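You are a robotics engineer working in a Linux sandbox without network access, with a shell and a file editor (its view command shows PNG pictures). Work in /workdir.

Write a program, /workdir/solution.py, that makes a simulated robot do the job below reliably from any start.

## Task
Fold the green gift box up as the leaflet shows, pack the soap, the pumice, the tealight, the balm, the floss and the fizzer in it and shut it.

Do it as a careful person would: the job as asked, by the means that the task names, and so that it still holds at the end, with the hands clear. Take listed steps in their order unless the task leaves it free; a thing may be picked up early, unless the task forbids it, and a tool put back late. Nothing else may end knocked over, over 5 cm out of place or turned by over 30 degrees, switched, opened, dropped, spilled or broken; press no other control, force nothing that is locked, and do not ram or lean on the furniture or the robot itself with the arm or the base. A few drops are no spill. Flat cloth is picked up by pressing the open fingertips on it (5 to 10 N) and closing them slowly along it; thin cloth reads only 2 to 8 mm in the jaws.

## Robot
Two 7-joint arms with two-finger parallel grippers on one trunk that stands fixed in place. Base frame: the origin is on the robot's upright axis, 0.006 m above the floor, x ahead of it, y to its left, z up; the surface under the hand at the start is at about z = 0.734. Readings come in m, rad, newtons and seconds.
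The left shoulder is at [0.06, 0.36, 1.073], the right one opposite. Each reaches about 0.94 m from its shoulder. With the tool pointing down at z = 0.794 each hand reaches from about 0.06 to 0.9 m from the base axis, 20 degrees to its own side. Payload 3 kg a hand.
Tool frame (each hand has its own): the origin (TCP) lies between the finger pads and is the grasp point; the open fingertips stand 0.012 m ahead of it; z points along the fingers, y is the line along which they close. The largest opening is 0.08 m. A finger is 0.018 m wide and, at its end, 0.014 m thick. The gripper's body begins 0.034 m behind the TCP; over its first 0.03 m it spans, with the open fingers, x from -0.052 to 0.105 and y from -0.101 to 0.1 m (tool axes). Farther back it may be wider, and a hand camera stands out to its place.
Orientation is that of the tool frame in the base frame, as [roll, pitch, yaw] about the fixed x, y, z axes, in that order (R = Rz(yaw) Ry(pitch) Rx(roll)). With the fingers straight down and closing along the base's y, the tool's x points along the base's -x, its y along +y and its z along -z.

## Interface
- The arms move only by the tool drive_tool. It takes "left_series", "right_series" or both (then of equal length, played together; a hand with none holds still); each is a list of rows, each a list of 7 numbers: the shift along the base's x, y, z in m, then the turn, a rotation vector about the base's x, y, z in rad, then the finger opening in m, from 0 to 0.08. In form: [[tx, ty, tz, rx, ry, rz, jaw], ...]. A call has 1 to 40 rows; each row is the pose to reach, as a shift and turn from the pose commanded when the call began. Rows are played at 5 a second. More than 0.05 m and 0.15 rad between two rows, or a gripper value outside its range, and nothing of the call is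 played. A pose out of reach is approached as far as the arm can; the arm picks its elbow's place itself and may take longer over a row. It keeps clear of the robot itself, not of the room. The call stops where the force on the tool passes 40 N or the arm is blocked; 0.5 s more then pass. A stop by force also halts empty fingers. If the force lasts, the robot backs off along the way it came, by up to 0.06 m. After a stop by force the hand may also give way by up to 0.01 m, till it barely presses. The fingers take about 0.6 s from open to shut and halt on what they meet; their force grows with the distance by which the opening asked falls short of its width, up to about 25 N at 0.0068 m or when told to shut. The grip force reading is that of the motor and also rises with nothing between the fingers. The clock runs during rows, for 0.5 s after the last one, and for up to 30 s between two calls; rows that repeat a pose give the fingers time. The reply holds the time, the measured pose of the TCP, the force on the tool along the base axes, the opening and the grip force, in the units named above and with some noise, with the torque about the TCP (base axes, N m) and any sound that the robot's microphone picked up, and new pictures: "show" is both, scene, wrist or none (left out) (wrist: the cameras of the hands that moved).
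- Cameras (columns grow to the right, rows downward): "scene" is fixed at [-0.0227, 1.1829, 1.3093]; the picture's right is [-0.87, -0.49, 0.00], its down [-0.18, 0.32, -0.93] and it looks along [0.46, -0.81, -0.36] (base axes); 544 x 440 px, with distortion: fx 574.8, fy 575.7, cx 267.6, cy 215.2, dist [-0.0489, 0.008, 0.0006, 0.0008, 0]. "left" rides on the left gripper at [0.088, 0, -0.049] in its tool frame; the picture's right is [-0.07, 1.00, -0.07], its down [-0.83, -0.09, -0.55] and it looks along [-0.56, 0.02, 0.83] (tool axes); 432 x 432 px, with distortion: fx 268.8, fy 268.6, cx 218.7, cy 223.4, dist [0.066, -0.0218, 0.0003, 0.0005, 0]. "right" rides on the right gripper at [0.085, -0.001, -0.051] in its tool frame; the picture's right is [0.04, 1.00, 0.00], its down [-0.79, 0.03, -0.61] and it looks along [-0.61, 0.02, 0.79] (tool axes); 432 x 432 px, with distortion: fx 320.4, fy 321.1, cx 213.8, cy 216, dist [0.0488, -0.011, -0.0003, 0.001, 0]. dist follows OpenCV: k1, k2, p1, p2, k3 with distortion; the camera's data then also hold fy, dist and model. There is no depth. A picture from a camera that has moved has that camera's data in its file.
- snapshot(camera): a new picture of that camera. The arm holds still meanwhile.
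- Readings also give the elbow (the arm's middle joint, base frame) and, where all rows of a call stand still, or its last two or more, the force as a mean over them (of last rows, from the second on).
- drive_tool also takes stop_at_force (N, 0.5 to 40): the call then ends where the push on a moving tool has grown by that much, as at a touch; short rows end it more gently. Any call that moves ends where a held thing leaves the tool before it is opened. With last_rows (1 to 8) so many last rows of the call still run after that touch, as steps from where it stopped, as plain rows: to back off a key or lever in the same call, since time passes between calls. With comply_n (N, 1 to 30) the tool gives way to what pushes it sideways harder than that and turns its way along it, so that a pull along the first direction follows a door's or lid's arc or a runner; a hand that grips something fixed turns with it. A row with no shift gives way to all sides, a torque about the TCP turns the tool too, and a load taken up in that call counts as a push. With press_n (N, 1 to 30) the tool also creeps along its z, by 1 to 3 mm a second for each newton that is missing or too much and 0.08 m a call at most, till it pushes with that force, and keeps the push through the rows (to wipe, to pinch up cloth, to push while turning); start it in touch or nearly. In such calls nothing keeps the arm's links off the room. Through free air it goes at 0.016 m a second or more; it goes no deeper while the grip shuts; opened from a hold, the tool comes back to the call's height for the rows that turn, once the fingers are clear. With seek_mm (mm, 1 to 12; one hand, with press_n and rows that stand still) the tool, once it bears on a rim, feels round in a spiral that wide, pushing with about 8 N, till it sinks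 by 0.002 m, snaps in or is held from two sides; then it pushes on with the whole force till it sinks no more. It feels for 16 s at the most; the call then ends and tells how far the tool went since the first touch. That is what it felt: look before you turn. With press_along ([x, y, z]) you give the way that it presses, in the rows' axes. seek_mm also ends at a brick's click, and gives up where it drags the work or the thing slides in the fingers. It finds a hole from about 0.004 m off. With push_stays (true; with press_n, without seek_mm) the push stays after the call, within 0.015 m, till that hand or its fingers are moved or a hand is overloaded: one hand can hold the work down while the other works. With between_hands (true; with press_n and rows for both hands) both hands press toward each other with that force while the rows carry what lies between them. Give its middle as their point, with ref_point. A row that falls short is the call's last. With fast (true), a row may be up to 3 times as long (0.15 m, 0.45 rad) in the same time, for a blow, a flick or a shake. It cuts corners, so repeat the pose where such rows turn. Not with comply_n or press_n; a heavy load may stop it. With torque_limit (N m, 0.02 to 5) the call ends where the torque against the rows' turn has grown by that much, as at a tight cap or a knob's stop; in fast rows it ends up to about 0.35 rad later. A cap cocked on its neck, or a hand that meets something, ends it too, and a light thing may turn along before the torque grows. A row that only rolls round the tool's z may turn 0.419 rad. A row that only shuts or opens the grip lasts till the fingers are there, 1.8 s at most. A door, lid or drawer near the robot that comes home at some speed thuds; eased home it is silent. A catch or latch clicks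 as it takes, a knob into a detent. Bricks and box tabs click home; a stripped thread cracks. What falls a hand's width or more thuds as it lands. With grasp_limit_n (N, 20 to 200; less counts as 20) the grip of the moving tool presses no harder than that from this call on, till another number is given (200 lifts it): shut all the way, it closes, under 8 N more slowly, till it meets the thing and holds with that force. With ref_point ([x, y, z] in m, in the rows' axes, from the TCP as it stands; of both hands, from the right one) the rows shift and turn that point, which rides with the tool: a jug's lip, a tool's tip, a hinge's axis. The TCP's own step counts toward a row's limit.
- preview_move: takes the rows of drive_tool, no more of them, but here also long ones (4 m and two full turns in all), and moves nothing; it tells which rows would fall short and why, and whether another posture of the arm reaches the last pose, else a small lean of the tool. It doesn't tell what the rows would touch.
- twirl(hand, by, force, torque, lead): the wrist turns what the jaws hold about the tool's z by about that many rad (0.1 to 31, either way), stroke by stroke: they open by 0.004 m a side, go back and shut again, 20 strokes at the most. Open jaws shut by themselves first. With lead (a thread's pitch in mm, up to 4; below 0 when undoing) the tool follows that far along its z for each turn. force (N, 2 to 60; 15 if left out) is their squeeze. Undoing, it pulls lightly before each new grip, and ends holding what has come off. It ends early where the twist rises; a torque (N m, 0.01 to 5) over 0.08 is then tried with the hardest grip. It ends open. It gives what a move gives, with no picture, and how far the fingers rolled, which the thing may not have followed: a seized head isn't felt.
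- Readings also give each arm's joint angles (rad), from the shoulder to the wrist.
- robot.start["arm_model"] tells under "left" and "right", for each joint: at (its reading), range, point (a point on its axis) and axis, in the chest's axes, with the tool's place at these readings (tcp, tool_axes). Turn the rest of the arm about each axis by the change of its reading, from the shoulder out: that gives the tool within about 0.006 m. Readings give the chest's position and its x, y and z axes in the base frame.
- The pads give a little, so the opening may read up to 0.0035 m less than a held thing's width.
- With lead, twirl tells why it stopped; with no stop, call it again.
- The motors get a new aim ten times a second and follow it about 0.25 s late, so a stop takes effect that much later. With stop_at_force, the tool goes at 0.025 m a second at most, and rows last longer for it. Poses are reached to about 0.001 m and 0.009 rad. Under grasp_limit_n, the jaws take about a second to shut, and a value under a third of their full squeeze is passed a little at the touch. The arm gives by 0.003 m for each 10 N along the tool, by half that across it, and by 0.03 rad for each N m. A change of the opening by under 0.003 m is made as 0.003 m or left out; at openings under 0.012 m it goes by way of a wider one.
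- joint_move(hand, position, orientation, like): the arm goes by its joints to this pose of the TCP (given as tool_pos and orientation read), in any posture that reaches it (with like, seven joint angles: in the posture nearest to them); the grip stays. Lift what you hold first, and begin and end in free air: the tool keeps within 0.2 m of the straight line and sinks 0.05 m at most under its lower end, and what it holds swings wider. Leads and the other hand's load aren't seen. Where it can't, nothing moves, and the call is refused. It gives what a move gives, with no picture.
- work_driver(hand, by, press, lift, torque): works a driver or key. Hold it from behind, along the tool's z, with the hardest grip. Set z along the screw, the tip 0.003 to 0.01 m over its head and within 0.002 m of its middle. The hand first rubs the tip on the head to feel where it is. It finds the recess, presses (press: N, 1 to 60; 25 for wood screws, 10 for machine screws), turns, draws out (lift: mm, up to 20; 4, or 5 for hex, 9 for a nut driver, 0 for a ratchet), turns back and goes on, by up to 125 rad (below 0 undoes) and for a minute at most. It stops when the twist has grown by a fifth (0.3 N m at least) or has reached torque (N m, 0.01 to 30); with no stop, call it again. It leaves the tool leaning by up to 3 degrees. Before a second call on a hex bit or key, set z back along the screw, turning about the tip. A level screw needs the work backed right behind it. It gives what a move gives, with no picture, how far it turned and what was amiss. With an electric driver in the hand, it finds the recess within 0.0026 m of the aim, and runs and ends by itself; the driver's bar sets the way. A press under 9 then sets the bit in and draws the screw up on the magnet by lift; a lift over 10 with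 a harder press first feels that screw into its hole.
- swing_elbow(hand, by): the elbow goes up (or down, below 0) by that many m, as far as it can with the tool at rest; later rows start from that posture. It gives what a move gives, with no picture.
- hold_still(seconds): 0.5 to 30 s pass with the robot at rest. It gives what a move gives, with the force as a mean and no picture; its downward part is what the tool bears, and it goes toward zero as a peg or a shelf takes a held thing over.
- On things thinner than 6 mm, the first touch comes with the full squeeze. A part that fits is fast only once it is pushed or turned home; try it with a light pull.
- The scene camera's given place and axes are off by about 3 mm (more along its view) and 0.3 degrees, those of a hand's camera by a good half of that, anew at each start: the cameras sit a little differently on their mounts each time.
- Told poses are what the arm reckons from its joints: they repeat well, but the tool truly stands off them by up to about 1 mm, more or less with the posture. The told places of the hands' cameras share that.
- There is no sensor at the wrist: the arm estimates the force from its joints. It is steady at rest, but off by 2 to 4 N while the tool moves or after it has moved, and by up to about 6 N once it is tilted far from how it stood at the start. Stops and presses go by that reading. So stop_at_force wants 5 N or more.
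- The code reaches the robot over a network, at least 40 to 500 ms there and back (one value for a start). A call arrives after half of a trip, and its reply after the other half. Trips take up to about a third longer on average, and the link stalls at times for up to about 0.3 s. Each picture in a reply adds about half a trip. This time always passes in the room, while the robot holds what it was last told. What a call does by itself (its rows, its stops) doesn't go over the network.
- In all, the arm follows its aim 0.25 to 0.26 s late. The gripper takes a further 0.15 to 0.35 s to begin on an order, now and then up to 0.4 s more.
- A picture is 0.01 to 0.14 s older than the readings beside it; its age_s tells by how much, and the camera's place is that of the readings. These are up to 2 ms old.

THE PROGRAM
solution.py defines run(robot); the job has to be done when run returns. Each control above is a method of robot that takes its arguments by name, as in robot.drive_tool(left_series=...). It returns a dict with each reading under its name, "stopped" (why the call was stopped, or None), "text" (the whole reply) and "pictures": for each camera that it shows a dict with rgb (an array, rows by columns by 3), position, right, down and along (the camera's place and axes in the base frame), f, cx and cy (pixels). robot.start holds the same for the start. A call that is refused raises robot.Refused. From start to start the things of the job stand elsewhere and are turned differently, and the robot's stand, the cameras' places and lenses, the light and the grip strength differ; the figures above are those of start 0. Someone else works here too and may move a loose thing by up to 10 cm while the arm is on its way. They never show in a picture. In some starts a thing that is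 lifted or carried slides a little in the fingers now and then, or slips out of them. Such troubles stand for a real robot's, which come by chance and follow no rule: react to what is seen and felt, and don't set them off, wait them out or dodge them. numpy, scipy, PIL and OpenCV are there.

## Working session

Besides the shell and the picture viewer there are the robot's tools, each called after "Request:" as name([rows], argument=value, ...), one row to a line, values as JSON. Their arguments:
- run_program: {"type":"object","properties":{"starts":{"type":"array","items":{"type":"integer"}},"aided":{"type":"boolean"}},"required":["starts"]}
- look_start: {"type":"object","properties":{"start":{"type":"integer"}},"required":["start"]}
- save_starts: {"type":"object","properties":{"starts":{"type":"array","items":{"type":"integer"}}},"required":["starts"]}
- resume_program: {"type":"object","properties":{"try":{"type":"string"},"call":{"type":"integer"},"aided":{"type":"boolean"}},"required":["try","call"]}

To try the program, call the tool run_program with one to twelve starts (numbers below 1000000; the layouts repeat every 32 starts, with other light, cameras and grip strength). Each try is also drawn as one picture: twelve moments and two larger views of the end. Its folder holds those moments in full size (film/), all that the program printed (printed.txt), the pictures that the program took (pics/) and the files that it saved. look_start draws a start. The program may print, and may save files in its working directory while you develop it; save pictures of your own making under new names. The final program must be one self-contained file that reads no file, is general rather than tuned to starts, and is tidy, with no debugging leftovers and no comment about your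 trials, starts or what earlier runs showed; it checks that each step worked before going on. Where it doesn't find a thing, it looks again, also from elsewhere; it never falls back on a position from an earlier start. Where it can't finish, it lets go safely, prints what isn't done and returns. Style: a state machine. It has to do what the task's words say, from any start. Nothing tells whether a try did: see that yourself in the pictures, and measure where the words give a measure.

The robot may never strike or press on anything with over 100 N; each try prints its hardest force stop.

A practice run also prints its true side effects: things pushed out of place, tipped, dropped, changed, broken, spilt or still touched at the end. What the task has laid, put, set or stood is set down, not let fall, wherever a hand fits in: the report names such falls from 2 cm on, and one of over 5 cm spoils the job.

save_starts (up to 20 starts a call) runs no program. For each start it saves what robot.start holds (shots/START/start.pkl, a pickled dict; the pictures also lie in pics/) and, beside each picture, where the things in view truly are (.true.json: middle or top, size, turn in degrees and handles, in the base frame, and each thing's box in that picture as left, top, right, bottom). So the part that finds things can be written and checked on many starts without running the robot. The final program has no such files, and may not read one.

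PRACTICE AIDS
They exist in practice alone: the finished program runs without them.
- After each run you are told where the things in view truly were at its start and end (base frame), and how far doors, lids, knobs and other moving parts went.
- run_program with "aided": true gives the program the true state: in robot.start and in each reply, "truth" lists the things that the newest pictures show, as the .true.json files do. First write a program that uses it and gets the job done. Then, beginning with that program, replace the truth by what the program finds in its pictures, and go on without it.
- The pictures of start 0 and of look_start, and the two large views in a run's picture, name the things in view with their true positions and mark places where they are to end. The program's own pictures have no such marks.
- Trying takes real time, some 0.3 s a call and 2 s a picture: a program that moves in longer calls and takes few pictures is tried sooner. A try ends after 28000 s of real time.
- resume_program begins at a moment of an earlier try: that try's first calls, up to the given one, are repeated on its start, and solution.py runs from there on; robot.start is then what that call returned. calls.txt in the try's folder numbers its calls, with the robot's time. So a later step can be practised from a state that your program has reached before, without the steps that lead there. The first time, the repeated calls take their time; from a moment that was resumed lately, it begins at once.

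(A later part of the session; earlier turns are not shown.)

```bash
cd /workdir && cat src/e_*.py src/f_*.py
```

```text
# ---------------------------------------------------------------- strokes on the box

INNER_EDGE, OUTER_EDGE = (-HALF, 0, TIP), (HALF, 0, TIP)    # of the fingertips


def clamp(frame, k, x, y, z, tilt=0):
    """A hand's pose against the box's side, leaned inward if it is far away."""
    for lean in range(0, 25, 2):
        q = frame.side(k, x, y, z + 2 * HALF * sind(max(tilt - lean, 0)), tilt - lean, at=INNER_EDGE)
        if np.linalg.norm(from_shoulder(k, q[:3] - 207 * axes(q)[:, 2])) < REACH:
            break
    return q


def slide(arms, box, way):
    """Feel for the table beside the box, take the box between both hands and slide it through these frames."""
    about = -1 if abs(wrap(box.yaw + 90)) > 100 else 1
    way = [Frame(frame.origin, frame.yaw + 90 * (about - 1)) for frame in way]

    def grip(frame, k, gap, z=None):
        fold = box.folds[f'{SIDE[about * k]} side']
        if fold > 60:
            return clamp(frame, k, 93 + min(gap, 0) + 2 * max(gap, 0), about * 20, z or 2.5, 2)
        return clamp(frame, k, 91.5 + 37 * cosd(fold) + gap, about * 25, z or 1.5)

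    arms.go({k: grip(way[0], k, 9, 60) for k in SIDE})
    arms.go({k: grip(way[0], k, 8, 7) for k in SIDE}, 12)
    arms.go({k: grip(way[0], k, 8, -4) for k in SIDE}, 2, wait=1)
    for k in SIDE:
        arms.correct(k, vec(0, 0, max(4 - arms.held_up(k), -4)))
    arms.go({k: grip(way[0], k, 8) for k in SIDE})
    arms.go({k: grip(way[0], k, -1.8) for k in SIDE}, 3, wait=1)
    arms.go({k: [grip(frame, k, -1.8) for frame in way[1:]] for k in SIDE}, 11, 3.5, wait=1)
    arms.go({k: grip(way[-1], k, 7, 3) for k in SIDE}, 5)
    arms.go({k: grip(way[-1], k, 9, 60) for k in SIDE})


def raise_side(arms, box, k, seconds):
    """Lift a side from under the table's edge and crease it well past upright."""
    def under(reach, z, y=-52, tilt=30):
        return box.side(k, 91.5 + reach, y, z, tilt, at=(-HALF, 0, 3))

    def lifting(angle, y=-52):
        return under(37 * cosd(angle) + 1.5 * sind(angle), 37 * sind(angle), y)

    def pushing(angle, tilt=8, radius=29):
        c, s = cosd(angle), sind(angle)
        return box.side(k, 91.5 + radius * c + 1.5 * s, -10, 1.5 + radius * s - 1.5 * c, tilt, at=INNER_EDGE)

    def holding(z):
        return box.side(-k, 42, 40, z, 13, 30, OUTER_EDGE)

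    arms.go({-k: [holding(60), holding(7)], k: [under(50, 60, tilt=12), under(50, 10)]}, 20)
    arms.go({-k: holding(-5), k: under(50, 0)}, 2.5)
    arms.go({k: [*map(lifting, range(0, 71, 10)), lifting(85, -30), pushing(112, 25), pushing(125, 15)]}, 5, 4)
    arms.go({k: [pushing(140), pushing(162)]}, 2, 4, wait=5 * seconds)
    arms.go({k: [pushing(140), pushing(115, radius=31), pushing(100, radius=55)]}, 8)
    arms.go({-k: holding(60), k: pushing(90, radius=80)}, 20)


def fold_ears(arms, box, k, ends):
    """Sweep a side's ears (-1 the front one, 1 the back one) round until they lie against it."""
    def holding(z):
        return box.side(-k, 60, 25, z, 5, 30, OUTER_EDGE)

    def sweep(end, angle, radius, corner, z, x=93):
        c, s = cosd(angle), sind(angle)
        return box.side(k, x - radius * s + 1.5 * c, end * (61 + radius * c + 1.5 * s), z, 8,
                        at=(corner * HALF, -19 * end, -4))

    arms.go({-k: [holding(60), holding(7)], k: sweep(ends[0], 0, 24, -1, 80, 140)})
    arms.go({-k: holding(-3)}, 2.5)
    for end in ends:
        arms.go({k: [sweep(end, 0, 24, -1, z, 140) for z in (80, 32)]}, 20)
        arms.go({k: [sweep(end, *stage) for stage in (
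            (0, 36, -1, 32), (30, 38, -1, 32), (60, 37, -1, 33), (90, 35, -1, 35),
            (105, 19, 1, 36), (125, 27, 1, 35), (145, 31, 1, 34), (160, 32, 1, 34))]}, 8, wait=12)
        arms.go({k: [sweep(end, *stage) for stage in ((120, 33, 1, 34), (80, 33, 1, 38), (70, 35, 1, 80))]}, 12)
    arms.go({-k: holding(60)}, 20)


def front_grip(box, k, z=12, jaw=0, y=-60.5):
    return box.side(k, 62, y, z, 11, jaw)


def roll_front(arms, box, k):
    """Raise the front wall, roll its top and inner wall over the ears and down inside, and pinch them together."""
    def holding(z):
        return box.side(-k, 36, 86, z, 6, 80, OUTER_EDGE)

    def under(y, z, x=87, tilt=35):
        return box.side(k, x, y, z, tilt, 36, (-HALF, 36.4, -2))

    def behind(wall, top, radius, gap=1.5):
        c, s = cosd(wall + top), sind(wall + top)
        return box.side(k, 50, -64 - 38 * cosd(wall) - radius * c - gap * s, 1.5 + 38 * sind(wall) + radius * s - gap * c,
                        10, 40, (0, 20 + THICK, TIP))

    def cupping(wall, jaw=80, roll=30, gap=1.5, up=0):
        return box.side(k, 54, -64 - 38 * cosd(wall) - gap, max(1.5 + 38 * sind(wall), 15) + up, 10, jaw,
                        (0, -jaw / 2, TIP - 6), roll)

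    def over(angle):
        c, s = cosd(angle), sind(angle)
        return box.side(k, 54 + angle / 10, -57 + 25 * c + 1.5 * s, 41 - 25 * s + 1.5 * c, 10, 40, (0, 20, TIP))

    def astride(inner, jaw, z=5):
        return front_grip(box, k, z, jaw, inner - jaw / 2)

    wall, creased = box.folds['front'], box.folds['top'] + box.folds['inner'] > 60
    approach = ([cupping(wall, gap=9, up=up) for up in (60, 5)] if creased else
                [under(-128, 80, 110, 15), under(-128, 10, 110)])
    arms.go({-k: [holding(60), holding(7)], k: approach}, 20)
    arms.go({-k: holding(-5)}, 2.5)
    if creased:
        arms.go({k: [*map(cupping, np.linspace(wall, 90, 6)), *(cupping(90, jaw, 34) for jaw in range(72, 31, -8))]}, 4, wait=1)
        arms.go({k: cupping(90, 32, 15)}, 3, 4)
    else:
        arms.go({k: [under(-128, -1, 110), *(under(*yz) for yz in (
            (-128, -1), (-126, 22), (-113, 44), (-95, 58), (-78, 63), (-62, 64)))]}, 6, wait=12)
        arms.go({k: [under(-95, 58), under(-118, 45), under(-150, 45, 90), behind(30, 0, 35, 8)]}, 11)
        arms.go({k: [behind(60, 0, 35), behind(90, 0, 35, 5), behind(90, 20, 35), behind(90, 45, 36), behind(90, 70, 40),
                     over(0)]}, 3, 4)
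    arms.go({k: [*map(over, (25, 50, 70)), astride(-42, 40, 10)]}, 3, 4)
    arms.go({k: [astride(-40, jaw) for jaw in (40, 36, 32, 28, 25)]}, 4, wait=1)
    arms.go({-k: holding(60)}, 15)
    for inner, jaw in ((-45.5, 20), (-49.5, 16), (-53.5, 12), (-57.5, 6)):
        arms.go({k: astride(inner, jaw)}, 3, wait=2)


def straddle_front(arms, box, k):
    arms.go({k: front_grip(box, k, 70, 34)})
    arms.go({k: front_grip(box, k, 5, 34)}, 12)
    arms.go({k: front_grip(box, k, 5, 13)}, wait=3)


def lock_front(arms, box, k):
    """With the double wall pinched so that its tabs meet their slots, press them home."""
    def pressing(z):
        return box.side(-k, 62, -58, z, 13, at=(0, 7, TIP))

    arms.go({-k: [pressing(70), pressing(50)], k: front_grip(box, k, 5)}, 15)
    arms.go({-k: pressing(33)}, 2.5, wait=2)
    arms.go({k: front_grip(box, k, 5, 13)}, wait=3)
    arms.go({-k: pressing(31)}, 2.5, wait=8)
    arms.go({-k: [pressing(48), pressing(70)], k: [front_grip(box, k, z, 30) for z in (5, 70)]}, 8)


def take_front(arms, box, k, other):
    arms.go({k: [front_grip(box, k, 70, 30), front_grip(box, k, 12, 30)], -k: other}, 20)
    arms.go({k: [front_grip(box, k, 12, 14), front_grip(box, k)]}, wait=4)


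def leave_front(arms, box, k):
    arms.go({k: front_grip(box, k, 12, 30)}, wait=3)
    arms.go({k: front_grip(box, k, 70, 30)}, 20)


def crease_wing(arms, box, k):
    """Stand the back wall and lid up, pinch a wing and turn it inward."""
    def under(angle, x=100, tilt=35, jaw=80, radius=126):
        return box.side(k, x, 65.5 + radius * cosd(angle), radius * sind(angle) - 21.5, tilt, jaw, (-HALF, jaw / 2, TIP))

    def pinching(angle, jaw=0, back=0):
        return box.side(k, 86.7 + 9 * cosd(angle), 64 - 9 * sind(angle), 117, 25, jaw, (-HALF, 0, TIP + back), swing=-angle)

    back = box.folds['back']
    take_front(arms, box, -k, box.side(k, 160, 110, 130, 20, 80))
    if back < 35:
        tipping = [swung(front_grip(box, -k), box.point(0, -65.5), box.turn[:, 0], angle) for angle in (0, 10, 20)]
        arms.go({-k: tipping}, turn=4)
        arms.go({k: [under(37, 140, 28), under(37)]}, 15)
        arms.go({-k: tipping[::-1]}, turn=4)
    else:
        arms.go({k: [under(37, 140, 28), under(min(back - 9, 37), 115), under(min(back - 9, 37))]}, 15)
    arms.go({-k: front_grip(box, -k, 10)})
    arms.go({k: [under(50), under(65), under(80, 98, 30), under(90, 96, 25, radius=138)]}, 10, wait=5)
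    arms.go({k: [under(90, 96, 25, jaw, 138) for jaw in (70, 60, 50, 40, 30, 20, 12)] + [pinching(0)]}, wait=4)
    arms.go({k: list(map(pinching, range(15, 106, 15)))}, wait=12)
    arms.go({k: [pinching(80), pinching(60), pinching(60, 25)]}, wait=3)
    arms.go({k: pinching(60, 25, 60)}, 10)
    arms.go({k: box.side(k, 130, 50, 190, 5, 30)})
    leave_front(arms, box, -k)


def crease_flap(arms, box, k):
    """Pinch the lid's flap from above and bend it inward."""
    def pinching(angle, jaw=0, roll=0, out=0, up=0):
        return box.side(k, 45, 64 + 156.3 * cosd(angle) + out, 1.5 + 156.3 * sind(angle) + up, 10, jaw, (0, 0, TIP + 4), roll)

    slope = box.folds['back'] + 0.76 * box.folds['lid']
    take_front(arms, box, -k, pinching(slope, 70, 0, 10, 70))
    arms.go({-k: front_grip(box, -k, 10), k: pinching(slope, 70, 0, 10)}, 15)
    arms.go({k: [pinching(slope, jaw, 0, min(10, jaw / 2 - 1.5)) for jaw in (50, 35, 28, 22, 16, 10, 3, 0)]}, wait=3)
    arms.go({k: [pinching(35, roll=15), pinching(22, roll=35)]}, 8, 5, wait=12)
    arms.go({k: [pinching(35), pinching(35, 40)]}, 8, 5, wait=3)
    arms.go({k: pinching(45, 40, up=70)}, 10)
    leave_front(arms, box, -k)


def ridge(slope):
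    """Where (y, z) the crease between lid and flap is while the back wall stands and the lid slopes so."""
    return vec(64 - 118.3 * cosd(slope), 41 + 118.3 * sind(slope))


def lower_lid(arms, box, k):
    """Swing the lid over by its flap and lead it down with the wings squeezed between the sides."""
    def holding(z):
        return box.side(-k, 20, -60, z, 38, at=OUTER_EDGE, swing=-58)

    def leading(yz, x=48):
        return leaned(k, box.side(k, x, *yz, 0, 66, (HALF, -33, TIP), -27, -90), box.point(k * x, *yz))

    def on_flap(back, lid, radius=13):
        turns = np.cumsum([back, lid, 60, -90])
        return vec(64, 1.5) + vec(38, 118.3, radius, 1.5) @ np.c_[cosd(turns), sind(turns)]

    def on_ridge(slope, squeeze=0):
        return leading(ridge(slope) - (slope / 8, 0), 48 - squeeze)

    def on_wing(slope, squeeze=0):
        return box.side(-k, 107 - squeeze, *(ridge(slope) - (0, 32)), 4, at=(-HALF, -THICK, TIP))

    start = on_flap(box.folds['back'], box.folds['lid'])
    stages = [stage for stage in ((45, 2), (57, 5), (69, 8), (80, 12), (87, 17), (90, 25, 11))
              if on_flap(*stage)[0] < start[0] - 5]
    arms.go({-k: [holding(110), holding(52)], k: [leading(start + (22, 70)), leading(start + (22, 0))]})
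    arms.go({-k: holding(31)}, 2.5)
    arms.go({k: [leading(start)] + [leading(on_flap(*stage)) for stage in stages] + [on_ridge(54)]}, 9)
    arms.go({-k: [holding(70), box.side(-k, 145, -58, 85, 12, swing=-28), on_wing(54, -43), on_wing(54)]}, 20)
    steps = ((54, 21), (44, 21), (34, 21), (24, 21), (23, 8))
    arms.go({k: [on_ridge(*step) for step in steps], -k: [on_wing(*step) for step in steps]}, 4)


def at_front(box, k, y, z):
    return box.side(k, 15, y, z, 15, 80, INNER_EDGE, swing=-90)


def tuck_flap(arms, box, k):
    """While one hand cages the lid and the back wall, the other pushes the flap in behind the front wall."""
    def caging(slope, up=0, back=0):
        q = box.side(-k, -8, 65.5, 0, 8, 80, (-HALF, 40, TIP), -22, 45)
        _, y, z = box.local(finger(q, -k)).T
        return shifted(q, box.turn @ (0, back, up + np.max(41 + (64 - y) * sind(slope) / cosd(slope) - z)))

    def on_flap(angle):
        c, s = cosd(angle - 20), sind(angle - 20)
        return at_front(box, k, *(ridge(20) + (-22 * c - 1.5 * s, -1.5 - 22 * s + 1.5 * c)))

    arms.go({-k: [raised(arms.aim[-k], box.origin[2] + 110), caging(20, 60, 14), caging(20, 10, 14)]}, 15)
    arms.go({-k: caging(20)}, 3)
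    arms.go({k: [raised(arms.aim[k], box.origin[2] + 115), at_front(box, k, -72, 100), at_front(box, k, -72, 78)]}, 15)
    arms.go({k: list(map(on_flap, (60, 75, 90, 112)))}, 4, wait=1)
    arms.go({k: at_front(box, k, -49, 44), -k: caging(10, -2)}, 2, wait=1)
    arms.go({k: [at_front(box, k, -62, 50), at_front(box, k, -62, 80)], -k: caging(6, -2)}, 8)
    arms.go({-k: caging(6, 10, 5)}, 8)
    arms.go({-k: shifted(caging(6, 110, 10), -60 * k * box.turn[:, 0])}, 15)


def press_lid(arms, box, k):
    """Press the lid home near its front; gives its height there."""
    arms.go({k: [at_front(box, k, -40, 80), at_front(box, k, -40, 62)]}, 12)
    arms.go({k: at_front(box, k, -40, 39.5)}, 2.5, wait=6)
    height = 35 + arms.held_up(k)
    arms.go({k: at_front(box, k, -40, 100)}, 12)
    return height


# ---------------------------------------------------------------- handling the things

SLOTS = {'soap': (-5, -21, 179), 'pumice': (-54, -12, 62), 'tealight': (51, 37, 133),   # x, y and the jaws' line,
         'balm': (-41, 32, 159), 'floss': (49, -16, 44), 'fizzer': (6, 33, 135)}        # with room for the fingers
GRIP_HEIGHT = 6     # of the fingertips above a thing's foot


def fingers(q, rise=0):
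    return np.r_[finger(q, -1, rise), finger(q, 1, rise)]


def room_among(things, points):
    """The least distance from each set of points to any of the things."""
    return np.min([thing.distance(points).min(-1) for thing in things] + [np.full(points.shape[:-2], 99)], 0)


def room_for_fingers(box, points):
    """The least distance from each set of points to the upper edges of the open box's walls and back ears."""
    x, y, _ = np.moveaxis(box.local(points), -1, 0)
    return np.min([89 - abs(x), y + 55.5, 80 - y, np.maximum(44 - abs(x), 59.5 - y)], (0, -1))


def room_for_lid(box, points):
    """The least distance from each set of points to where the wings, the flap and the back wall go."""
    x, y, _ = np.moveaxis(box.local(points), -1, 0)
    return np.min([85 - abs(x), y + 52.3, 59.5 - y], (0, -1))


def is_inside(box, places):
    x, y, _ = np.moveaxis(box.local(places), -1, 0)
    return (box.folds['front'] > 60) & (abs(x) < 91) & (-64 < y) & (y < 90)


def width_of(thing, heading):
    return np.ptp(thing.outline()[0] @ rz(heading)[:, 1])


def choose_grip(k, thing, others, box):
    """The best pose in which to take the thing: across it, with room for the fingers and the camera."""
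    ahead = 180 + np.degrees(np.arctan2(*from_shoulder(k, thing.place)[1::-1]))
    turns = range(0, 360, 10 if thing.round else 90 if thing.flat else 180)
    choices = []
    for turn, play in itertools.product(turns, (18, 8)):
        heading = ahead + 45 * k + wrap(thing.yaw + turn - ahead - 45 * k)
        width, tips = width_of(thing, heading), thing.place + (0, 0, thing.size[2] - min(thing.size) + GRIP_HEIGHT)
        q = leaned(k, pose(tips, heading, jaw=width + play), tips)
        q = shifted(q, (0, 0, max(0, thing.place[2] + 3 - fingers(q)[:, 2].min())))
        camera = q[:3] + np.array([(105, y, -31) for y in (-15, 0, 15)]) @ axes(q).T
        height = camera[:, 2].min() - thing.place[2]
        rooms = [8, room_among(others, fingers(q, 12)), height - 8, max(height - 22, room_among(others, camera))]
        if is_inside(box, thing.place):
            rooms.append(room_for_fingers(box, fingers(q, 26)))
        elif box.is_begun():
            rooms.append(box.distance(fingers(q, 26)).min())
        bite = thing.place[2] + thing.size[2] - fingers(opened(q, width))[:, 2].max()
        if abs(heading - ahead - 45 * k) < 150:
            choices.append((min(rooms) + bite / 2 + play / 4 - width / 4 - abs(heading - 180 - 45 * k) / 60, len(choices), q))
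    return max(choices)[2]


def choose_slot(thing, others, box):
    """The thing as it is to lie in the box: near its slot, or else wherever it and the fingers have room."""
    x, y, line = SLOTS[thing.name]
    near = itertools.product(np.arange(x - 6, x + 7), np.arange(y - 6, y + 7))
    places = np.array([box.point(*xy, 3) for xy in (*near, *itertools.product(range(-68, 69, 4), range(-36, 45, 4)))])
    off = np.linalg.norm(places - box.point(x, y, 3), axis=1)
    choices = []
    for turn in range(-90, 90, 6):
        laid = replace(thing, place=np.zeros(3), yaw=box.yaw + line + 90 + turn)
        q = pose((0, 0, GRIP_HEIGHT), laid.yaw, jaw=laid.size[1])
        ring, low, high = (places[:, None] + points for points in (laid.outline(24)[0], fingers(q, 8), fingers(q, 26)))
        room = np.minimum(room_among(others, ring), room_for_lid(box, ring))
        room = np.min([room, room_for_fingers(box, high), np.maximum(room_among(others, low), room - 8)], 0)
        score = np.minimum(room, 4) - 3 * np.tanh((off + abs(turn) / 3) / 9)
        choices.append((score.max(), turn, replace(laid, place=places[score.argmax()], score=room[score.argmax()])))
    return max(choices)[2]


def lift_way(box, k, place):
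    """Where a carried thing's foot passes between this place and the box's side, clear of walls and lid."""
    x, y, _ = box.local(place)
    if not box.is_begun():
        return [box.point(x, y, 32)]
    if abs(x) < 150 and y < 90:
        return [box.point(x, y, 48), box.point(k * 140, 0, 48)]
    return [box.point(x, y, 32)] + [box.point(k * max(k * x, 240), y, 32), box.point(k * 240, 20, 32)] * int(y > 20)


def set_down(arms, k, goal, play):
    """Lower the held thing until it stands, a little aside if it lands on a rim, and open the jaws by `play`."""
    for aside in (0, 3.5, -3.5):
        low = shifted(goal, aside * axes(goal)[:, 0] - (0, 0, 0.5))
        above = raised(low, arms.aim[k][2] + 3 * bool(aside))
        try:
            arms.go({k: [raised(arms.aim[k], above[2]), above, low]}, 5, stop_at_force=8)
        except Trouble:
            arms.go({k: opened(arms.aim[k], 0)}, wait=1)
        width = arms.measured(k)[6]
        if width < 10:
            raise Trouble('the thing has left the fingers')
        if arms.measured(k)[2] < goal[2] + 9:
            arms.go({k: opened(arms.aim[k], width + play)}, wait=3)
            return
    raise Trouble('something is under the thing')
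```

```bash
cd /workdir && cat src/g_*.py; cat dev/shim.py
```

```text
# ---------------------------------------------------------------- the job

SURVEY = ((340, 450, 450), (600, 450, 720), (600, 160, 720), (450, 160, 460))   # a camera's x and y, and the x it faces
OVER_EDGE, ON_TABLE, TURNING = 25, 108, 140     # how far behind the table's edge the box is worked on
SIDES = ('left side', 'right side')
EARS = ('left front ear', 'left back ear', 'right front ear', 'right back ear')
FRONT = ('front', 'top', 'inner')
LID = ('back', 'lid', 'flap', 'left wing', 'right wing')


class Job:
    """The state machine. A state looks, does what is still to do and returns the state to go on with."""

    def __init__(self, robot):
        self.arms, self.tries = Arms(robot), Counter()
        self.table, self.edge, self.edge_range, self.first_views = 736.0, None, [200, 660], []
        self.box, self.unchanged = None, []     # the box as it should be, and as it may be if the last stroke failed
        self.things, self.contents, self.tumbled = {}, {}, set()
        self.to_do = ['fold the box', 'pack the things', 'shut the box']

    def run(self):
        state = self.find_box
        try:
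            while state:
                try:
                    state = state()
                except Trouble as trouble:
                    print(f'{state.__name__}: {trouble}')
                    self.let_go()
                    self.insist(state.__name__.replace('_', ' '), 12 if state == self.pack else 8)
        except GiveUp as reason:
            self.let_go()
            print(f"Could not {reason}. Not done: {', '.join(self.to_do)}.")

    def may_try(self, what, times):
        self.tries[what] += 1
        return self.tries[what] <= times

    def insist(self, what, times):
        if not self.may_try(what, times):
            raise GiveUp(what)

    def expect(self, folds):
        """Note what the next stroke is to bring about; gives the box as it is before that."""
        sprung_back = self.box.folded({name: angle / 2 for name, angle in folds.items()})
        self.unchanged, self.box = [self.box] + [sprung_back] * bool(folds), self.box.folded(folds)
        return self.unchanged[0]

    # -- states

    def find_box(self):
        self.first_views = self.survey()
        blank = Box((0, 0, self.table), 0).found_in(self.first_views)
        if blank is None:
            raise Trouble('the flat box is not to be seen')
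        self.box = blank.snapped(self.first_views, z_spread=30)
        self.edge_range[1], _, self.table = self.box.origin
        return self.feel_table

    def feel_table(self):
        """Feel for table just behind the edge that was seen, and for air just before it."""
        self.edge = find_table_edge([self.first_views[:2], self.first_views[2:]], self.table, *self.edge_range)
        self.note_things(self.first_views)

        def room(k, x):
            point = self.edge.point(k * x, -5)[None]
            return min(room_among(self.things.values(), point), self.box.distance(point)[0], 45) - abs(x - 170) / 100

        spots = {k: max(range(120, 380, 10), key=lambda x: room(k, x)) for k in SIDE}

        def probe(y):
            self.arms.travel({k: self.edge.side(k, x, y, 25) for k, x in spots.items()}, self.table + 60)
            for z, step in ((9, 6), (-5, 2)):
                self.arms.go({k: self.edge.side(k, x, y, z) for k, x in spots.items()}, step, wait=1)
            return np.array([self.arms.held_up(k) for k in SIDE])

        behind = probe(-5)
        if behind.min() < 1.5:
            self.edge_range[0] = self.edge.origin[0] + 4
        elif probe(-24).max() > 1.5:
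            self.edge_range[1] = self.edge.origin[0] - 4
        else:
            self.table = self.edge.origin[2] = self.box.origin[2] = self.table + behind.mean() - 5
            return self.check_cameras
        raise Trouble("the table's edge is not where it was seen")

    def check_cameras(self):
        self.hover(ELBOWS_UP)
        views = self.arms.look()
        blank = self.box.fitted(views)
        earlier = self.first_views if np.linalg.norm(blank.origin - self.box.origin) < 7 else self.survey()
        self.arms.camera_errors = camera_errors(blank, earlier + views)
        return self.check_hands

    def check_hands(self):
        self.hover(ELBOWS_UP)
        self.see_box(())
        self.hover(ELBOWS_WIDE)
        for k, view in zip(SIDE, self.arms.look()):
            self.arms.correct(k, hand_error(self.box, view))
        return self.raise_sides

    def raise_sides(self):
        self.see_box([name for name in SIDES + EARS if self.box.folds[name]])
        for k, side in SIDE.items():
            step = f'raise the {side} side'
            if self.box.folds[f'{side} side'] < (84, 80, 76, 65)[self.tries[step]]:
                if self.is_ready(OVER_EDGE, k):
                    self.insist(step, 3)
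                    box = self.expect({f'{side} side': 92, f'{side} front ear': -33, f'{side} back ear': -33})
                    raise_side(self.arms, box, k, 9 * self.tries[step])
                return self.raise_sides
        return self.turn_ears

    def turn_ears(self):
        self.see_box(SIDES + EARS)
        for k, side in reversed(SIDE.items()):
            ears = {end: name for end, name in ((-1, f'{side} front ear'), (1, f'{side} back ear'))
                    if self.box.folds[name] < 62}
            if ears:
                if self.is_ready(ON_TABLE, k):
                    self.insist(f'turn the {side} ears in', 3)
                    fold_ears(self.arms, self.expect(dict.fromkeys(ears.values(), 85)), k, list(ears))
                return self.turn_ears
        self.slide_box(ON_TABLE, -1)    # taking it between the hands stands the sides straight again
        return self.fold_front

    def fold_front(self):
        self.see_box(SIDES + FRONT if self.box.folds['front'] else SIDES)
        step, rolled = 'fold the front wall and seat its tabs', self.box.folds['front'] > 80
        if rolled and ('click' in self.arms.sounds or not self.may_try('press the tabs again', 2)):
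            self.box = self.box.folded(dict.fromkeys(FRONT + SIDES + ('left front ear', 'right front ear'), 90))
            return self.crease_lid
        if self.is_ready(ON_TABLE, -1):
            self.insist(step, 6)
            box, self.arms.sounds = self.expect(dict.fromkeys(FRONT, 90)), ''
            (straddle_front if rolled else roll_front)(self.arms, box, -1)
            lock_front(self.arms, box, -1)
        return self.fold_front

    def crease_lid(self):
        self.see_box(LID if self.box.folds['back'] else ())
        nearer = self.hand_for(self.box.point(0, 220))
        for k, name in ((1, 'right wing'), (-1, 'left wing'), (nearer, 'flap')):
            if self.box.folds[name] < 30:
                if self.is_ready(ON_TABLE):
                    self.insist(f'crease the {name}', 3)
                    box = self.expect({name: 56, 'back': 33 if name == 'flap' else 44})
                    (crease_flap if name == 'flap' else crease_wing)(self.arms, box, k)
                return self.crease_lid
        self.to_do = ['pack the things', 'shut the box']
        return self.pack

    def pack(self):
        self.see_contents(self.see_box(LID))
        for name in KINDS:
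            if not self.is_packed(name):
                self.insist(f'pack the {name}', 8)
                self.hover(ELBOWS_UP)
                self.move_thing(name, [], into_box=True)
                return self.pack
        self.to_do = ['shut the box']
        return self.shut_lid

    def shut_lid(self):
        self.insist('shut the lid', 4)
        self.hover(ELBOWS_WIDE)
        box = self.expect(dict.fromkeys(LID, 90))
        k = 1 if (wrap(box.yaw + 90) > 0) == (box.origin[0] > 500) else -1     # so that the other arm has room
        if box.folds['back'] + box.folds['lid'] < 150:
            lower_lid(self.arms, box, k)
        tuck_flap(self.arms, box, k)
        press_lid(self.arms, box, k)
        return self.check_lid

    def check_lid(self):
        views = self.see_box(LID)
        shut = self.box.folded(dict.fromkeys(LID, 90))
        if (self.box.folds['back'] + self.box.folds['lid'] < 176
                or any(shut.folded({name: 10}).cover(views) > shut.cover(views) for name in LID[2:])):
            return self.shut_lid
        print('The box is folded, packed and shut.')
        return None

    # -- looking

    def survey(self):
        """Views of the whole table; each survey is taken from a little elsewhere."""
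        self.tries['survey'] += 1
        aside = 40 * ((self.tries['survey'] - 1) % 3)
        self.arms.go({k: raised(q, self.table + 330) for k, q in self.arms.aim.items()})
        views = []
        for x, y, target in SURVEY:
            self.arms.go({k: self.arms.facing(k, (x, -k * (y + aside), self.table + 410), (target, -k * y, self.table))
                          for k in SIDE}, 45)
            views += self.arms.look()
        return views

    def hover(self, postures=None, lift=0):
        """Bring both hands to where their cameras see the box from either side."""
        x, y, _ = self.edge.local(self.box.point(0, 50))
        frame = Frame(self.edge.point(x, max(y, 75)), self.edge.yaw)
        self.arms.settle({k: leaned(k, frame.side(k, 110, 0, 195 + lift, 0, 80), frame.origin) for k in SIDE},
                         self.table + 110, postures)

    def see_box(self, names):
        """Look at the box, and update its place and the named creases."""
        for lift in (0, 0, 60, 0):
            self.hover(lift=lift)
            views = self.arms.look()
            box = self.box.fitted(views, names)
            box = max([box] + [other.fitted(views, names) for other in self.unchanged], key=lambda b: b.merit(views))
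            if box.support(views) > 0.4:
                moved, self.box, self.unchanged = np.linalg.norm(box.origin - self.box.origin), box, []
                if moved < 30:
                    return views
            elif lift:
                self.hover(ELBOWS_UP)
                self.box = self.box.found_in(self.survey()) or self.box
        raise Trouble("the box doesn't look as it should")

    def is_on_table(self, places):
        depth = self.edge.local(places)[..., 1]
        return (depth > 0) & (depth < 520)

    def note_things(self, views):
        middles = [view.eye + view.axes[:, 2] * (self.table - view.eye[2]) / view.axes[2, 2] for view in views]
        self.things.update(find_things([Patch(view, middle, 300) for view, middle in zip(views, middles)],
                                       self.is_on_table))

    def see_contents(self, views):
        patches = [Patch(view, self.box.point(0, 10, 3), 120) for view in views]
        found = find_things(patches, lambda places: is_inside(self.box, places))
        self.contents = {name: thing.snapped(views) for name, thing in found.items()}
        self.things.update(self.contents)

    def is_packed(self, name):
        return name in self.contents

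    def hand_for(self, place):
        return min(SIDE, key=lambda k: np.linalg.norm(from_shoulder(k, place)))

    def look_down(self, place):
        """One hand's view from right above this place, while the other hand stands aside."""
        k = self.hand_for(place)
        q = pose((*place[:2], self.table + 215), 180 + 90 * k, -20, 0, 80, self.arms.mounts[k][0])
        self.arms.travel({k: leaned(k, q, place), -k: self.edge.side(-k, 400, 150, 195, 0, 80)}, self.table + 140)
        return self.arms.look([k])[0]

    def see_thing(self, name):
        """Where the thing lies now: where it was last seen, or wherever a new survey shows it."""
        for _ in range(4):
            if name in self.things:
                last = self.things[name]
                floor = vec(*last.place[:2], self.table + 3 * is_inside(self.box, last.place))
                view = self.look_down(floor)
                found = find_things([Patch(view, floor, 150)], self.is_on_table)
                self.things.update({other: thing for other, thing in found.items() if not is_inside(self.box, thing.place)})
                if name in found:
                    self.things[name] = found[name].snapped([view])
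                    if np.linalg.norm(found[name].place - floor) < 30:
                        return self.things[name]
                    continue
            self.note_things(self.survey())
        raise Trouble(f'the {name} is not to be seen')

    # -- making room

    def stand(self, depth, k):
        """Where the box is to stand: square to the edge, within reach and not too near the shoulder on side k."""
        aside = next((x for x in range(0, 70, 5)
                      if not k or np.linalg.norm(from_shoulder(k, self.edge.point(k * (240 - x), -30))) > 305), 70)
        return Frame(self.edge.point(-k * aside, min(depth, max(85, 580 - self.edge.origin[0]))), self.edge.yaw)

    def is_ready(self, depth, k=0):
        """Whether the box and the arms are ready for a stroke of hand k; if not, takes a step toward that."""
        x, y, _ = self.stand(depth, k).local(self.box.origin)
        slack = 1 if depth == OVER_EDGE else 2
        if abs(x) > 12 * slack or abs(y) > 5 * slack or abs(wrap(self.box.yaw - self.edge.yaw)) > 2.5 * slack:
            self.slide_box(depth, k)
            return False
        self.hover(ELBOWS_WIDE)
        return True

    def slide_box(self, depth, k):
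        """Clear the way and slide the box to its stand; a reversed box only half way round."""
        turn, goal = wrap(self.box.yaw + 90), self.stand(depth, k)
        if abs(turn) > 100:
            goal = Frame(self.edge.point(0, TURNING), -90 + 90 * np.sign(turn))
        way = [self.box.toward(goal, share) for share in np.linspace(0, 1, 11)]
        if not self.clear(way):
            self.insist('slide the box into place', 16)
            self.hover(ELBOWS_WIDE)
            box, self.box = self.expect({}), Box(way[-1].origin, way[-1].yaw, self.box.folds)
            slide(self.arms, box, way)

    def room_from_work(self, places, way):
        """How far these places lie outside of where the hands work and where the box is to slide."""
        x, y, _ = self.edge.local(places).T
        left, right = (self.edge.local(self.stand(0, k).origin)[0] for k in (1, -1))
        rooms = [np.max([0.6 * left - 245 - x, x - 0.6 * right - 245, y - 400], 0)]
        for frame in way:
            x, y, _ = frame.local(places).T
            rooms += [Box(frame.origin, frame.yaw, self.box.folds).distance(places) - 42,
                      np.hypot(abs(x) - 145, y - 25) - 62]
        return np.min(rooms, 0)

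    def clear(self, way):
        """Put aside the things that lie in the way; tells whether there were any."""
        while len(self.things) < len(KINDS) and self.may_try('find all the things', 2):
            self.note_things(self.survey())
        in_the_way = [thing for thing in self.things.values()
                      if thing.name not in self.contents and self.room_from_work(thing.place, way) < 0]
        if in_the_way:
            self.hover(ELBOWS_UP)
        for thing in sorted(in_the_way, key=lambda thing: thing.place[0]):
            self.insist(f'put the {thing.name} aside', 6)
            self.move_thing(thing.name, way)
        return bool(in_the_way)

    def free_place(self, k, thing, others, way):
        places = np.array([self.edge.point(k * x, y) for x in range(260, 580, 15) for y in range(80, 340, 15)])
        ends = [-400, 400] + [other.place[1] for other in self.things.values()]
        rooms = [self.room_from_work(places, way) - 20, (room_among(others, places[:, None]) - 70) / 2,
                 REACH - 60 - np.array([np.linalg.norm(from_shoulder(k, place)) for place in places]),
                 places[:, 1] - min(ends), max(ends) - places[:, 1]]
        return places[np.argmax(np.minimum(rooms, 0).sum(0) - np.linalg.norm(places - thing.place, axis=1) / 30)]

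    # -- carrying

    def move_thing(self, name, way, into_box=False):
        """Carry the thing into the box, or else to a free place from which it can be packed."""
        thing = self.see_thing(name)
        k, others = self.hand_for(thing.place), [other for other in self.things.values() if other.name != name]
        grip = choose_grip(k, thing, others, self.box)
        across = thing.round or abs(wrap(grip[3] - thing.yaw, 180)) < 10
        if into_box and thing.flat and across and np.abs(grip[4:6]).max() < 1:
            laid = choose_slot(thing, [other for other in others if is_inside(self.box, other.place)], self.box)
            goal = pose(laid.place + (0, 0, GRIP_HEIGHT), 180 + 22 * k + wrap(laid.yaw - 22 * k, 180))
        else:
            laid = replace(thing, place=self.free_place(k, thing, others, way))
            goal = opened(shifted(grip, laid.place - thing.place), 0)
        self.take(k, thing, grip)
        self.carry(k, laid, goal)

    def take(self, k, thing, grip):
        self.arms.travel({k: shifted(grip, (0, 0, 55))}, self.table + 130)
        seen = find_things([Patch(self.arms.look([k])[0], thing.place, 70)], self.is_on_table).get(thing.name)
        if seen is None or np.linalg.norm(seen.place - thing.place) > 12:
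            raise Trouble(f'the {thing.name} is no longer under the hand')
        self.arms.go({k: grip}, 5, stop_at_force=12)
        self.arms.go({k: opened(grip, 0)}, wait=3, grasp_limit_n=20)
        if abs(self.arms.measured(k)[6] + 1 - width_of(thing, grip[3])) > 6:
            self.arms.go({k: grip}, wait=2)
            raise Trouble(f'the {thing.name} is not in the grip as it should be')
        self.arms.load = k, thing, opened(grip, 0)

    def carry(self, k, laid, goal):
        """Carry what the hand holds to where it is to lie, and set it down there."""
        start, lead = opened(self.arms.aim[k], 0), goal[:3] - laid.place
        self.arms.go({k: [np.r_[point + lead, start[3:]] for point in lift_way(self.box, k, start[:3] - lead)]
                      + [np.r_[point + lead, goal[3:]] for point in lift_way(self.box, k, laid.place)[::-1]]}, 24)
        set_down(self.arms, k, goal, 5 if is_inside(self.box, laid.place) else 16)
        self.things[laid.name], self.arms.load = laid, None
        self.arms.go({k: shifted(self.arms.aim[k], (0, 0, 60))}, 15, grasp_limit_n=200)

    def let_go(self):
        """Put back what is carried, open the hands and draw them clear."""
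        if self.arms.load:
            k, thing, grip = self.arms.load
            with suppress(Trouble):
                self.arms.go({k: opened(self.arms.aim[k], 0)}, wait=3)
                if self.arms.measured(k)[6] > 10:
                    self.carry(k, thing, grip)
        if self.arms.load:
            self.things[thing.name] = replace(thing, place=vec(*self.arms.aim[k][:2], self.table))
            self.tumbled.add(thing.name)
            self.arms.load = None
        for k in SIDE:
            with suppress(Trouble):
                q = opened(self.arms.aim[k], max(25, self.arms.measured(k)[6] + 4))
                self.arms.go({k: q}, wait=3, grasp_limit_n=200)
        for k in SIDE:
            with suppress(Trouble):
                q = self.arms.aim[k]
                back = shifted(q, -40 * axes(q)[:, 2] * (q[2] < self.table + 170))
                self.arms.go({k: [back, raised(back, self.table + 170)]}, 10)


def run(robot):
    Job(robot).run()
import sys,pickle,os,time,traceback
import main
from main import *
np.set_printoptions(precision=1,suppress=True,linewidth=220)
NAME={'front wall':'front','wall top':'top','inner wall':'inner','back wall':'back','lid flap':'flap','left lid wing':'left wing','right lid wing':'right wing'}
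def ab(n): return ''.join(w[0] for w in n.split()) if ' ' in n else n[:2]
class Done(BaseException): pass
class Spy:
    def __init__(s,r,n=0):
        s.r=r; s.n=n; s.T={}; s.fresh={}; s.Refused=r.Refused; s.start=r.start; s.peak={'left':0,'right':0}; s.note(r.start); s.det=open('detail.txt','w',buffering=1); s.where=''
    def note(s,o):
        s.t=o.get('time') or s.__dict__.get('t',0)
        for t in o.get('truth') or []:
            n=t['name'].replace('green gift box ','').replace('green gift ',''); n=NAME.get(n,n); s.T[n]=s.fresh[n]=t
    def __getattr__(s,name):
        def f(**kw):
            s.n+=1; o=getattr(s.r,name)(**kw); s.note(o)
            if name!='snapshot':
                for h in s.peak: s.peak[h]=max(s.peak[h],np.linalg.norm(o[h+'_wrist_force']))
                if 'left the tool' in str(o['stopped']): print('   LEFT',s.n,s.where)
                if 'heard' in o: print('   heard',s.n,o['heard'])
                if 'out of reach' in o['text']: print('   REACH',s.n,[l for l in o['text'].split('\n') if 'out of reach' in l])
            return o
        return f
def run(robot,until=None,resume=None,film=(),stop_on_trouble=False,margin=False):
    sys.stdout=open('log.txt','w',buffering=1)
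    assert bool(resume)==(robot.start['time']>0),'wrong tool'
    if resume:
        D=pickle.load(open(f'/workdir/runs/{resume[0]}/states.pkl','rb'))[resume[1]]; spy=Spy(robot,resume[1])
        job=Job.__new__(Job); job.tabs_seated=False; job.__dict__.update(pickle.loads(D['job'])); job.arms=Arms.__new__(Arms); job.arms.__dict__.update(pickle.loads(D['arms'])); job.arms.robot=spy; job.arms.reply=robot.start; job.arms.load=None; job.arms.postures=ELBOWS_WIDE if job.arms.postures[0][0]<0 else ELBOWS_UP
    else: spy=Spy(robot); job=Job(spy)
    states={}; looks=[]
    def truthline():
        b=spy.T.get('box'); return ' '.join(f"{ab(n)}{t['now']:.0f}" for n,t in spy.fresh.items() if 'now' in t and abs(t['now'])>1.5)+(f" {b['centre']} {b['yaw']} {b['tilt']}" if b else '')
    def wrapstate(name):
        f=getattr(Job,name)
        def g(self):
            if name==until: raise Done
            states[spy.n]=dict(state=name,job=pickle.dumps({k:v for k,v in self.__dict__.items() if k not in('arms','first_views')}),arms=pickle.dumps({k:v for k,v in self.arms.__dict__.items() if k not in('robot','reply','seen')}))
            print(f'> {name} {spy.n} t{spy.t:.0f}',end=''); return f(self)
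        g.__name__=name; setattr(Job,name,g)
    for n in STATES:
        if hasattr(Job,n): wrapstate(n)
    def after(owner,name,post):
        f=getattr(owner,name)
        def g(*a,**k):
            pre=job.box; r=f(*a,**k); post(r,pre,*a); return r
        setattr(owner,name,g)
    def sawbox(views,pre,self,names=(),*a):
        b=self.box; t=spy.T.get('box'); s=f'  box sup {b.support(views):.2f}'
        s+=f" err {(b.origin-1000*np.array(t['centre']))[:2]} {wrap(b.yaw-t['yaw']):.1f}" if t else ''
        print(s,'at',self.edge.local(b.origin)[:2].round(),f'{wrap(b.yaw-self.edge.yaw):.0f}',' '.join(f"{ab(n)} {b.folds[n]:.0f}"+(f"/{spy.T[n]['now']:.0f}" if n in spy.fresh else '') for n in PANELS if n in names))
    after(Job,'see_box',sawbox)
    look=Arms.look
    def lookx(self,sides=SIDE):
        pics=[]; snap=spy.snapshot; n0=spy.n; old=spy.fresh; spy.fresh={}
        def sn(camera): o=snap(camera=camera); pics.append((o['pictures'][camera],self.measured(-1 if camera=='left' else 1))); return o
        spy.snapshot=sn; r=look(self,sides); del spy.snapshot
        if pics: looks.append(dict(n=spy.n,by=sys._getframe(1).f_code.co_name,hands=[q for p,q in pics],sides=list(sides),box=job.box,unchanged=job.unchanged,errors=self.camera_errors,shifts={k:self.error(k) for k in SIDE},things=dict(job.things),T=dict(spy.T),fresh=list(spy.fresh),table=job.table,names=sys._getframe(1).f_locals.get('names'),thing=sys._getframe(1).f_locals.get('thing') or sys._getframe(2).f_locals.get('name')))
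        else: spy.fresh=old
        return r
    Arms.look=lookx
    def err(t):
        u=spy.T.get(t.name)
        return f"{t.name[:4]} {t.score:.2f}"+(f" e{(t.place-1000*np.array(u['centre']))[:2]}"+('' if t.round else f" {wrap(t.yaw-u['yaw'],180):.0f}")+f" w{t.size[1]-1000*u['size'][1]:.0f}"+(f" TILT{u['tilt']}" if u['tilt']>2 else '') if u else f' {t.place[:2].round()}')
    after(Job,'see_thing',lambda t,*a:print('  saw',err(t),'' if t.flat else t.face))
    after(Job,'see_contents',lambda r,*a:job.contents and print('  in:',*[err(t)+f' r{room_for_lid(job.box,t.outline()[0]):.0f};' for t in ([job.contents[n] for n in KINDS if n in job.contents][-1 if len(job.contents)<6 else 0:])]))
    after(main,'choose_slot',lambda t,*a:print('  slot',job.box.local(t.place)[:2]-SLOTS[t.name][:2],f'room {t.score:.1f}'))
    after(Job,'feel_table',lambda r,*a:print(f'  table {job.table:.1f}',spy.T['box']['foot_top_z'] if spy.T else '',job.edge.origin[0],round(job.edge.yaw,1),[f'{t.score:.2f}' for t in job.things.values()]))
    after(Arms,'correct',lambda r,pre,self,k,e:print(f' [{k} err {self.wide_errors[k]}]',end=''))
    def stroke(owner,name):
        f=getattr(owner,name)
        def g(*a,**k):
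            spy.peak={'left':0,'right':0}; spy.where=name
            try: r=f(*a,**k)
            finally: spy.where=''
            print(f'  {name}',a[2] if len(a)>2 and isinstance(a[2],int) else '',f"F {spy.peak['left']:.0f} {spy.peak['right']:.0f}",'' if r is None else np.round(r,1)); return r
        setattr(owner,name,g)
    for n in STROKES:
        if hasattr(main,n): stroke(main,n)
    play=Arms.play
    def playx(self,rows,options):
        if spy.where in film: spy.fresh={}; options=dict(options,show='both')
        try: play(self,rows,options)
        finally: print(spy.n,sys._getframe(2).f_code.co_name,sys._getframe(2).f_lineno,*[f"|{(self.measured(k)-self.aim[k])[:3]} F{np.round(self.reply[h+'_wrist_force']).astype(int)} w{self.measured(k)[6]:.1f} q{np.degrees(self.reply[h+'_joint angles']).round().astype(int).tolist()}" for k,h in SIDE.items()],truthline() if spy.where in film else '',file=spy.det)
        if margin and spy.where:
            d=(self.aim[1]-self.aim[-1])[:3]*(1,1,0)
            if np.linalg.norm(d)<200:
                spy.n+=1; o=robot.preview_move(left_series=[[0,-0.002*i,0,0,0,0,self.aim[-1][6]/1000] for i in range(1,21)]); t=o['text'] if isinstance(o,dict) else str(o)
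                if 'meet' in t: print('     margin',sys._getframe(2).f_code.co_name,sys._getframe(2).f_lineno,t[:130].replace('\n',' '),np.round(self.reply['left_elbow'],2).tolist(),np.round(self.reply['right_elbow'],2).tolist())
    Arms.play=playx
    if stop_on_trouble:
        let_go=Job.let_go; count=[0]
        def lg(self):
            spy.fresh={}; [spy.snapshot(camera=c) for c in ('scene',)]; self.arms.look(); print('  at',spy.n,truthline()); count[0]+=1
            if count[0]>=stop_on_trouble: raise Done
            let_go(self)
        Job.let_go=lg
    if resume: Job.find_box=getattr(Job,D['state'])
    try: job.run()
    except Done: pass
    except Exception: traceback.print_exc(file=sys.stdout)
    print('end',spy.n,round(spy.t),'cpu',round(time.process_time()))
    pickle.dump(states,open('states.pkl','wb')); pickle.dump(looks,open('looks.pkl','wb'))
STATES='find_box feel_table check_cameras check_hands raise_sides turn_ears fold_front seat_tabs crease_lid pack shut_lid check_lid'.split()
STROKES='slide raise_side fold_ears roll_front lock_front crease_wing crease_flap lower_lid tuck_flap press_lid set_down'.split()
```

```bash
cd /workdir && ls runs | tail -12; ls runs/063*40*/ | head -30; cat dev/s; cat dev/pics.py; cat dev/ov.py; cat dev/ed.py; cat dev/d
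```

```text
060_start6
060_start9
061_start6
062_start6
063_start33
063_start35
063_start37
063_start40
063_start47
063_start50
063_start61
063_start62
calls.txt
detail.txt
film
film.png
log.txt
looks.pkl
pics
printed.txt
solution.py
states.pkl
#!/usr/bin/env python3
# short log: only unusual lines.  s [n runs | run names]
import sys,os,re
R='/workdir/runs/'; a=sys.argv[1:] or ['1']; ds=sorted(os.listdir(R))
ds=ds[-int(a[0]):] if len(a[0])<3 else [d for d in ds if d[:3] in a]
for d in ds:
    print('==',d); out=[]
    for l in open(R+d+'/log.txt'):
        l=l.rstrip(); m=re.search(r'> (\w+) (\d+) t\d+  box sup ([\d.]+)(?: err \[\s*(\S+)\s+(\S+)\s*\] (\S+))? at',l)
        if m:
            bad=float(m[3])<.68 or m[4] and (max(abs(float(m[4])),abs(float(m[5])))>3.5 or abs(float(m[6]))>1.5) or any(abs(int(x)-int(y))>(30 if n in('to','in','fl') else 14) for n,x,y in re.findall(r'(\w+) (-?\d+)/(-?\d+)',l)) or m[1]=='check_lid'
            out.append('\n'+l+'\n' if bad else ''.join(re.findall(r'\[-?1 err [^]]*\]\]',l))+m[2]); continue
        m=re.search(r'  (\w+) (-?1)? F (\d+) (\d+) ?(.*)$',l)
        if m:
            if m[1]!='set_down' or max(int(m[3]),int(m[4]))>6: out.append(''.join(re.findall(r'> \w+ (\d+) ',l))+m[1].upper()[:6]+(m[2] or '')+(f'(F{m[3]},{m[4]})' if max(int(m[3]),int(m[4]))>24 or m[1]=='set_down' else '')+(f'={m[5]}' if m[5] else ''))
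            continue
        m=re.match(r'  slot .* room (\S+)',l)
        if m and float(m[1])>1: continue
        if l.startswith('  saw') or l.startswith('  in:'):
            ps=re.findall(r'(\w+) ([\d.]+) e\[\s*(\S+)\s+(\S+)\s*\]([^;]*)',l)
            bad=[' '.join(p) for p in ps if float(p[1])<.45 or max(abs(float(p[2])),abs(float(p[3])))>3.5 or 'TILT' in p[4] or '(' in p[4] or re.search(r'r(-\d+|0)\b',p[4])]
            if l.startswith('  saw'): out.append(l[6:10])
            if bad: out.append('{'+';'.join(bad)+'}')
            continue
        l=l.replace('; the commanded pose is now the measured one','').replace(' (the readings are from after the stop)','').replace('the force on the tool passed its limit','F').replace('> find_box 0 t0','').replace("'",'')
        out.append('click' if 'click' in l else '\n'+l[:260]+'\n')
    print(re.sub(r'\n *\n','\n',' '.join(out)).strip())
from main import *
import json,glob,pickle,time
np.set_printoptions(precision=1,suppress=True,linewidth=200)
def load(f):
    d=json.load(open(f[:-4]+'.json')); d['rgb']=cv2.imread(f)[...,::-1]
    return d
def handof(p,start):
    h=min(('left','right'),key=lambda h:abs(start['pictures'][h]['f']-p['f'])+abs(start['pictures'][h]['cx']-p['cx'])); p0=start['pictures'][h]
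    C=lambda p:np.column_stack([p['right'],p['down'],p['along']]); R0=Rotation.from_euler('xyz',start[h+'_orientation']).as_matrix(); D=C(p)@C(p0).T
    return np.r_[1000*(np.array(p['position'])+D@(np.array(start[h+'_tool_pos'])-p0['position'])),angles(D@R0,180),80]
def looks(run):
    L=pickle.load(open(f'/workdir/runs/{run}/looks.pkl','rb'))
    fs=sorted([f for f in glob.glob(f'/workdir/runs/{run}/pics/*t.png') if '/000_' not in f],key=lambda f:int(f.split('/')[-1].split('_')[0]))
    both={f.rsplit('_',1)[0] for f in glob.glob(f'/workdir/runs/{run}/pics/*scene.png')}; fs=[f for f in fs if f.rsplit('_',1)[0] not in both]
    for l in L[::-1]: l['files']=[fs.pop() for k in l['sides']][::-1]
    return L
def views(l): return [View(load(f),q,l.get('shifts',{k:0})[k]).corrected(l.get('errors',{k:np.zeros(6)})[k]) for k,f,q in zip(l['sides'],l['files'],l['hands'])]
def overlay(f,v,b,sc=1.4):
    im=cv2.resize(cv2.imread(f),None,fx=sc,fy=sc,interpolation=cv2.INTER_CUBIC); _,px,nr=b.edges(v); g=edge_gaps(v,px,nr,2.0)
    for p,a in zip(px,g): cv2.circle(im,tuple(np.int32((p+.5)*sc)),1,(0,255,255) if np.isfinite(a) else (0,0,255),-1)
    return im
import sys; from pics import *
L=looks(sys.argv[1]); ims=[]
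for n in map(int,sys.argv[2:]):
    l=min((l for l in L if l['by']=='see_box'),key=lambda l:abs(l['n']-n)); V=views(l); t0=time.time()
    b=l['box'].fitted(V,l['names']); print(l['n'],f'{time.time()-t0:.1f}s',{n:(round(b.folds[n]),l['T'][n]['now'] if n in l['fresh'] else None,round(b.support(V,[n]),2)) for n in PANELS if n in l['names']},b.support(V))
    ims.append(np.hstack([overlay(f,v,b,1.2) for f,v in zip(l['files'],V)]))
cv2.imwrite('/tmp/m.png',np.vstack(ims))
def sub(f,a,b):
    import glob
    f=glob.glob(f'/workdir/src/{f}_*.py')[0] if len(f)==1 else '/workdir/'+f
    s=open(f).read(); assert s.count(a)==1,(f,s.count(a),a); open(f,'w').write(s.replace(a,b))
def between(f,a,b,new):
    import glob
    f=glob.glob(f'/workdir/src/{f}_*.py')[0] if len(f)==1 else '/workdir/'+f
    s=open(f).read(); i=s.index(a); j=s.index(b,i+1); open(f,'w').write(s[:i]+new+s[j:])
#!/bin/bash
# d run from to [q]
awk -v a=$2 -v b=$3 '$1>=a && $1<=b' /workdir/runs/$1*/detail.txt | if [ -n "$4" ]; then cat; else sed 's/ q\[[^]]*\]//g'; fi | sed 's/  */ /g' | cut -c1-220
```

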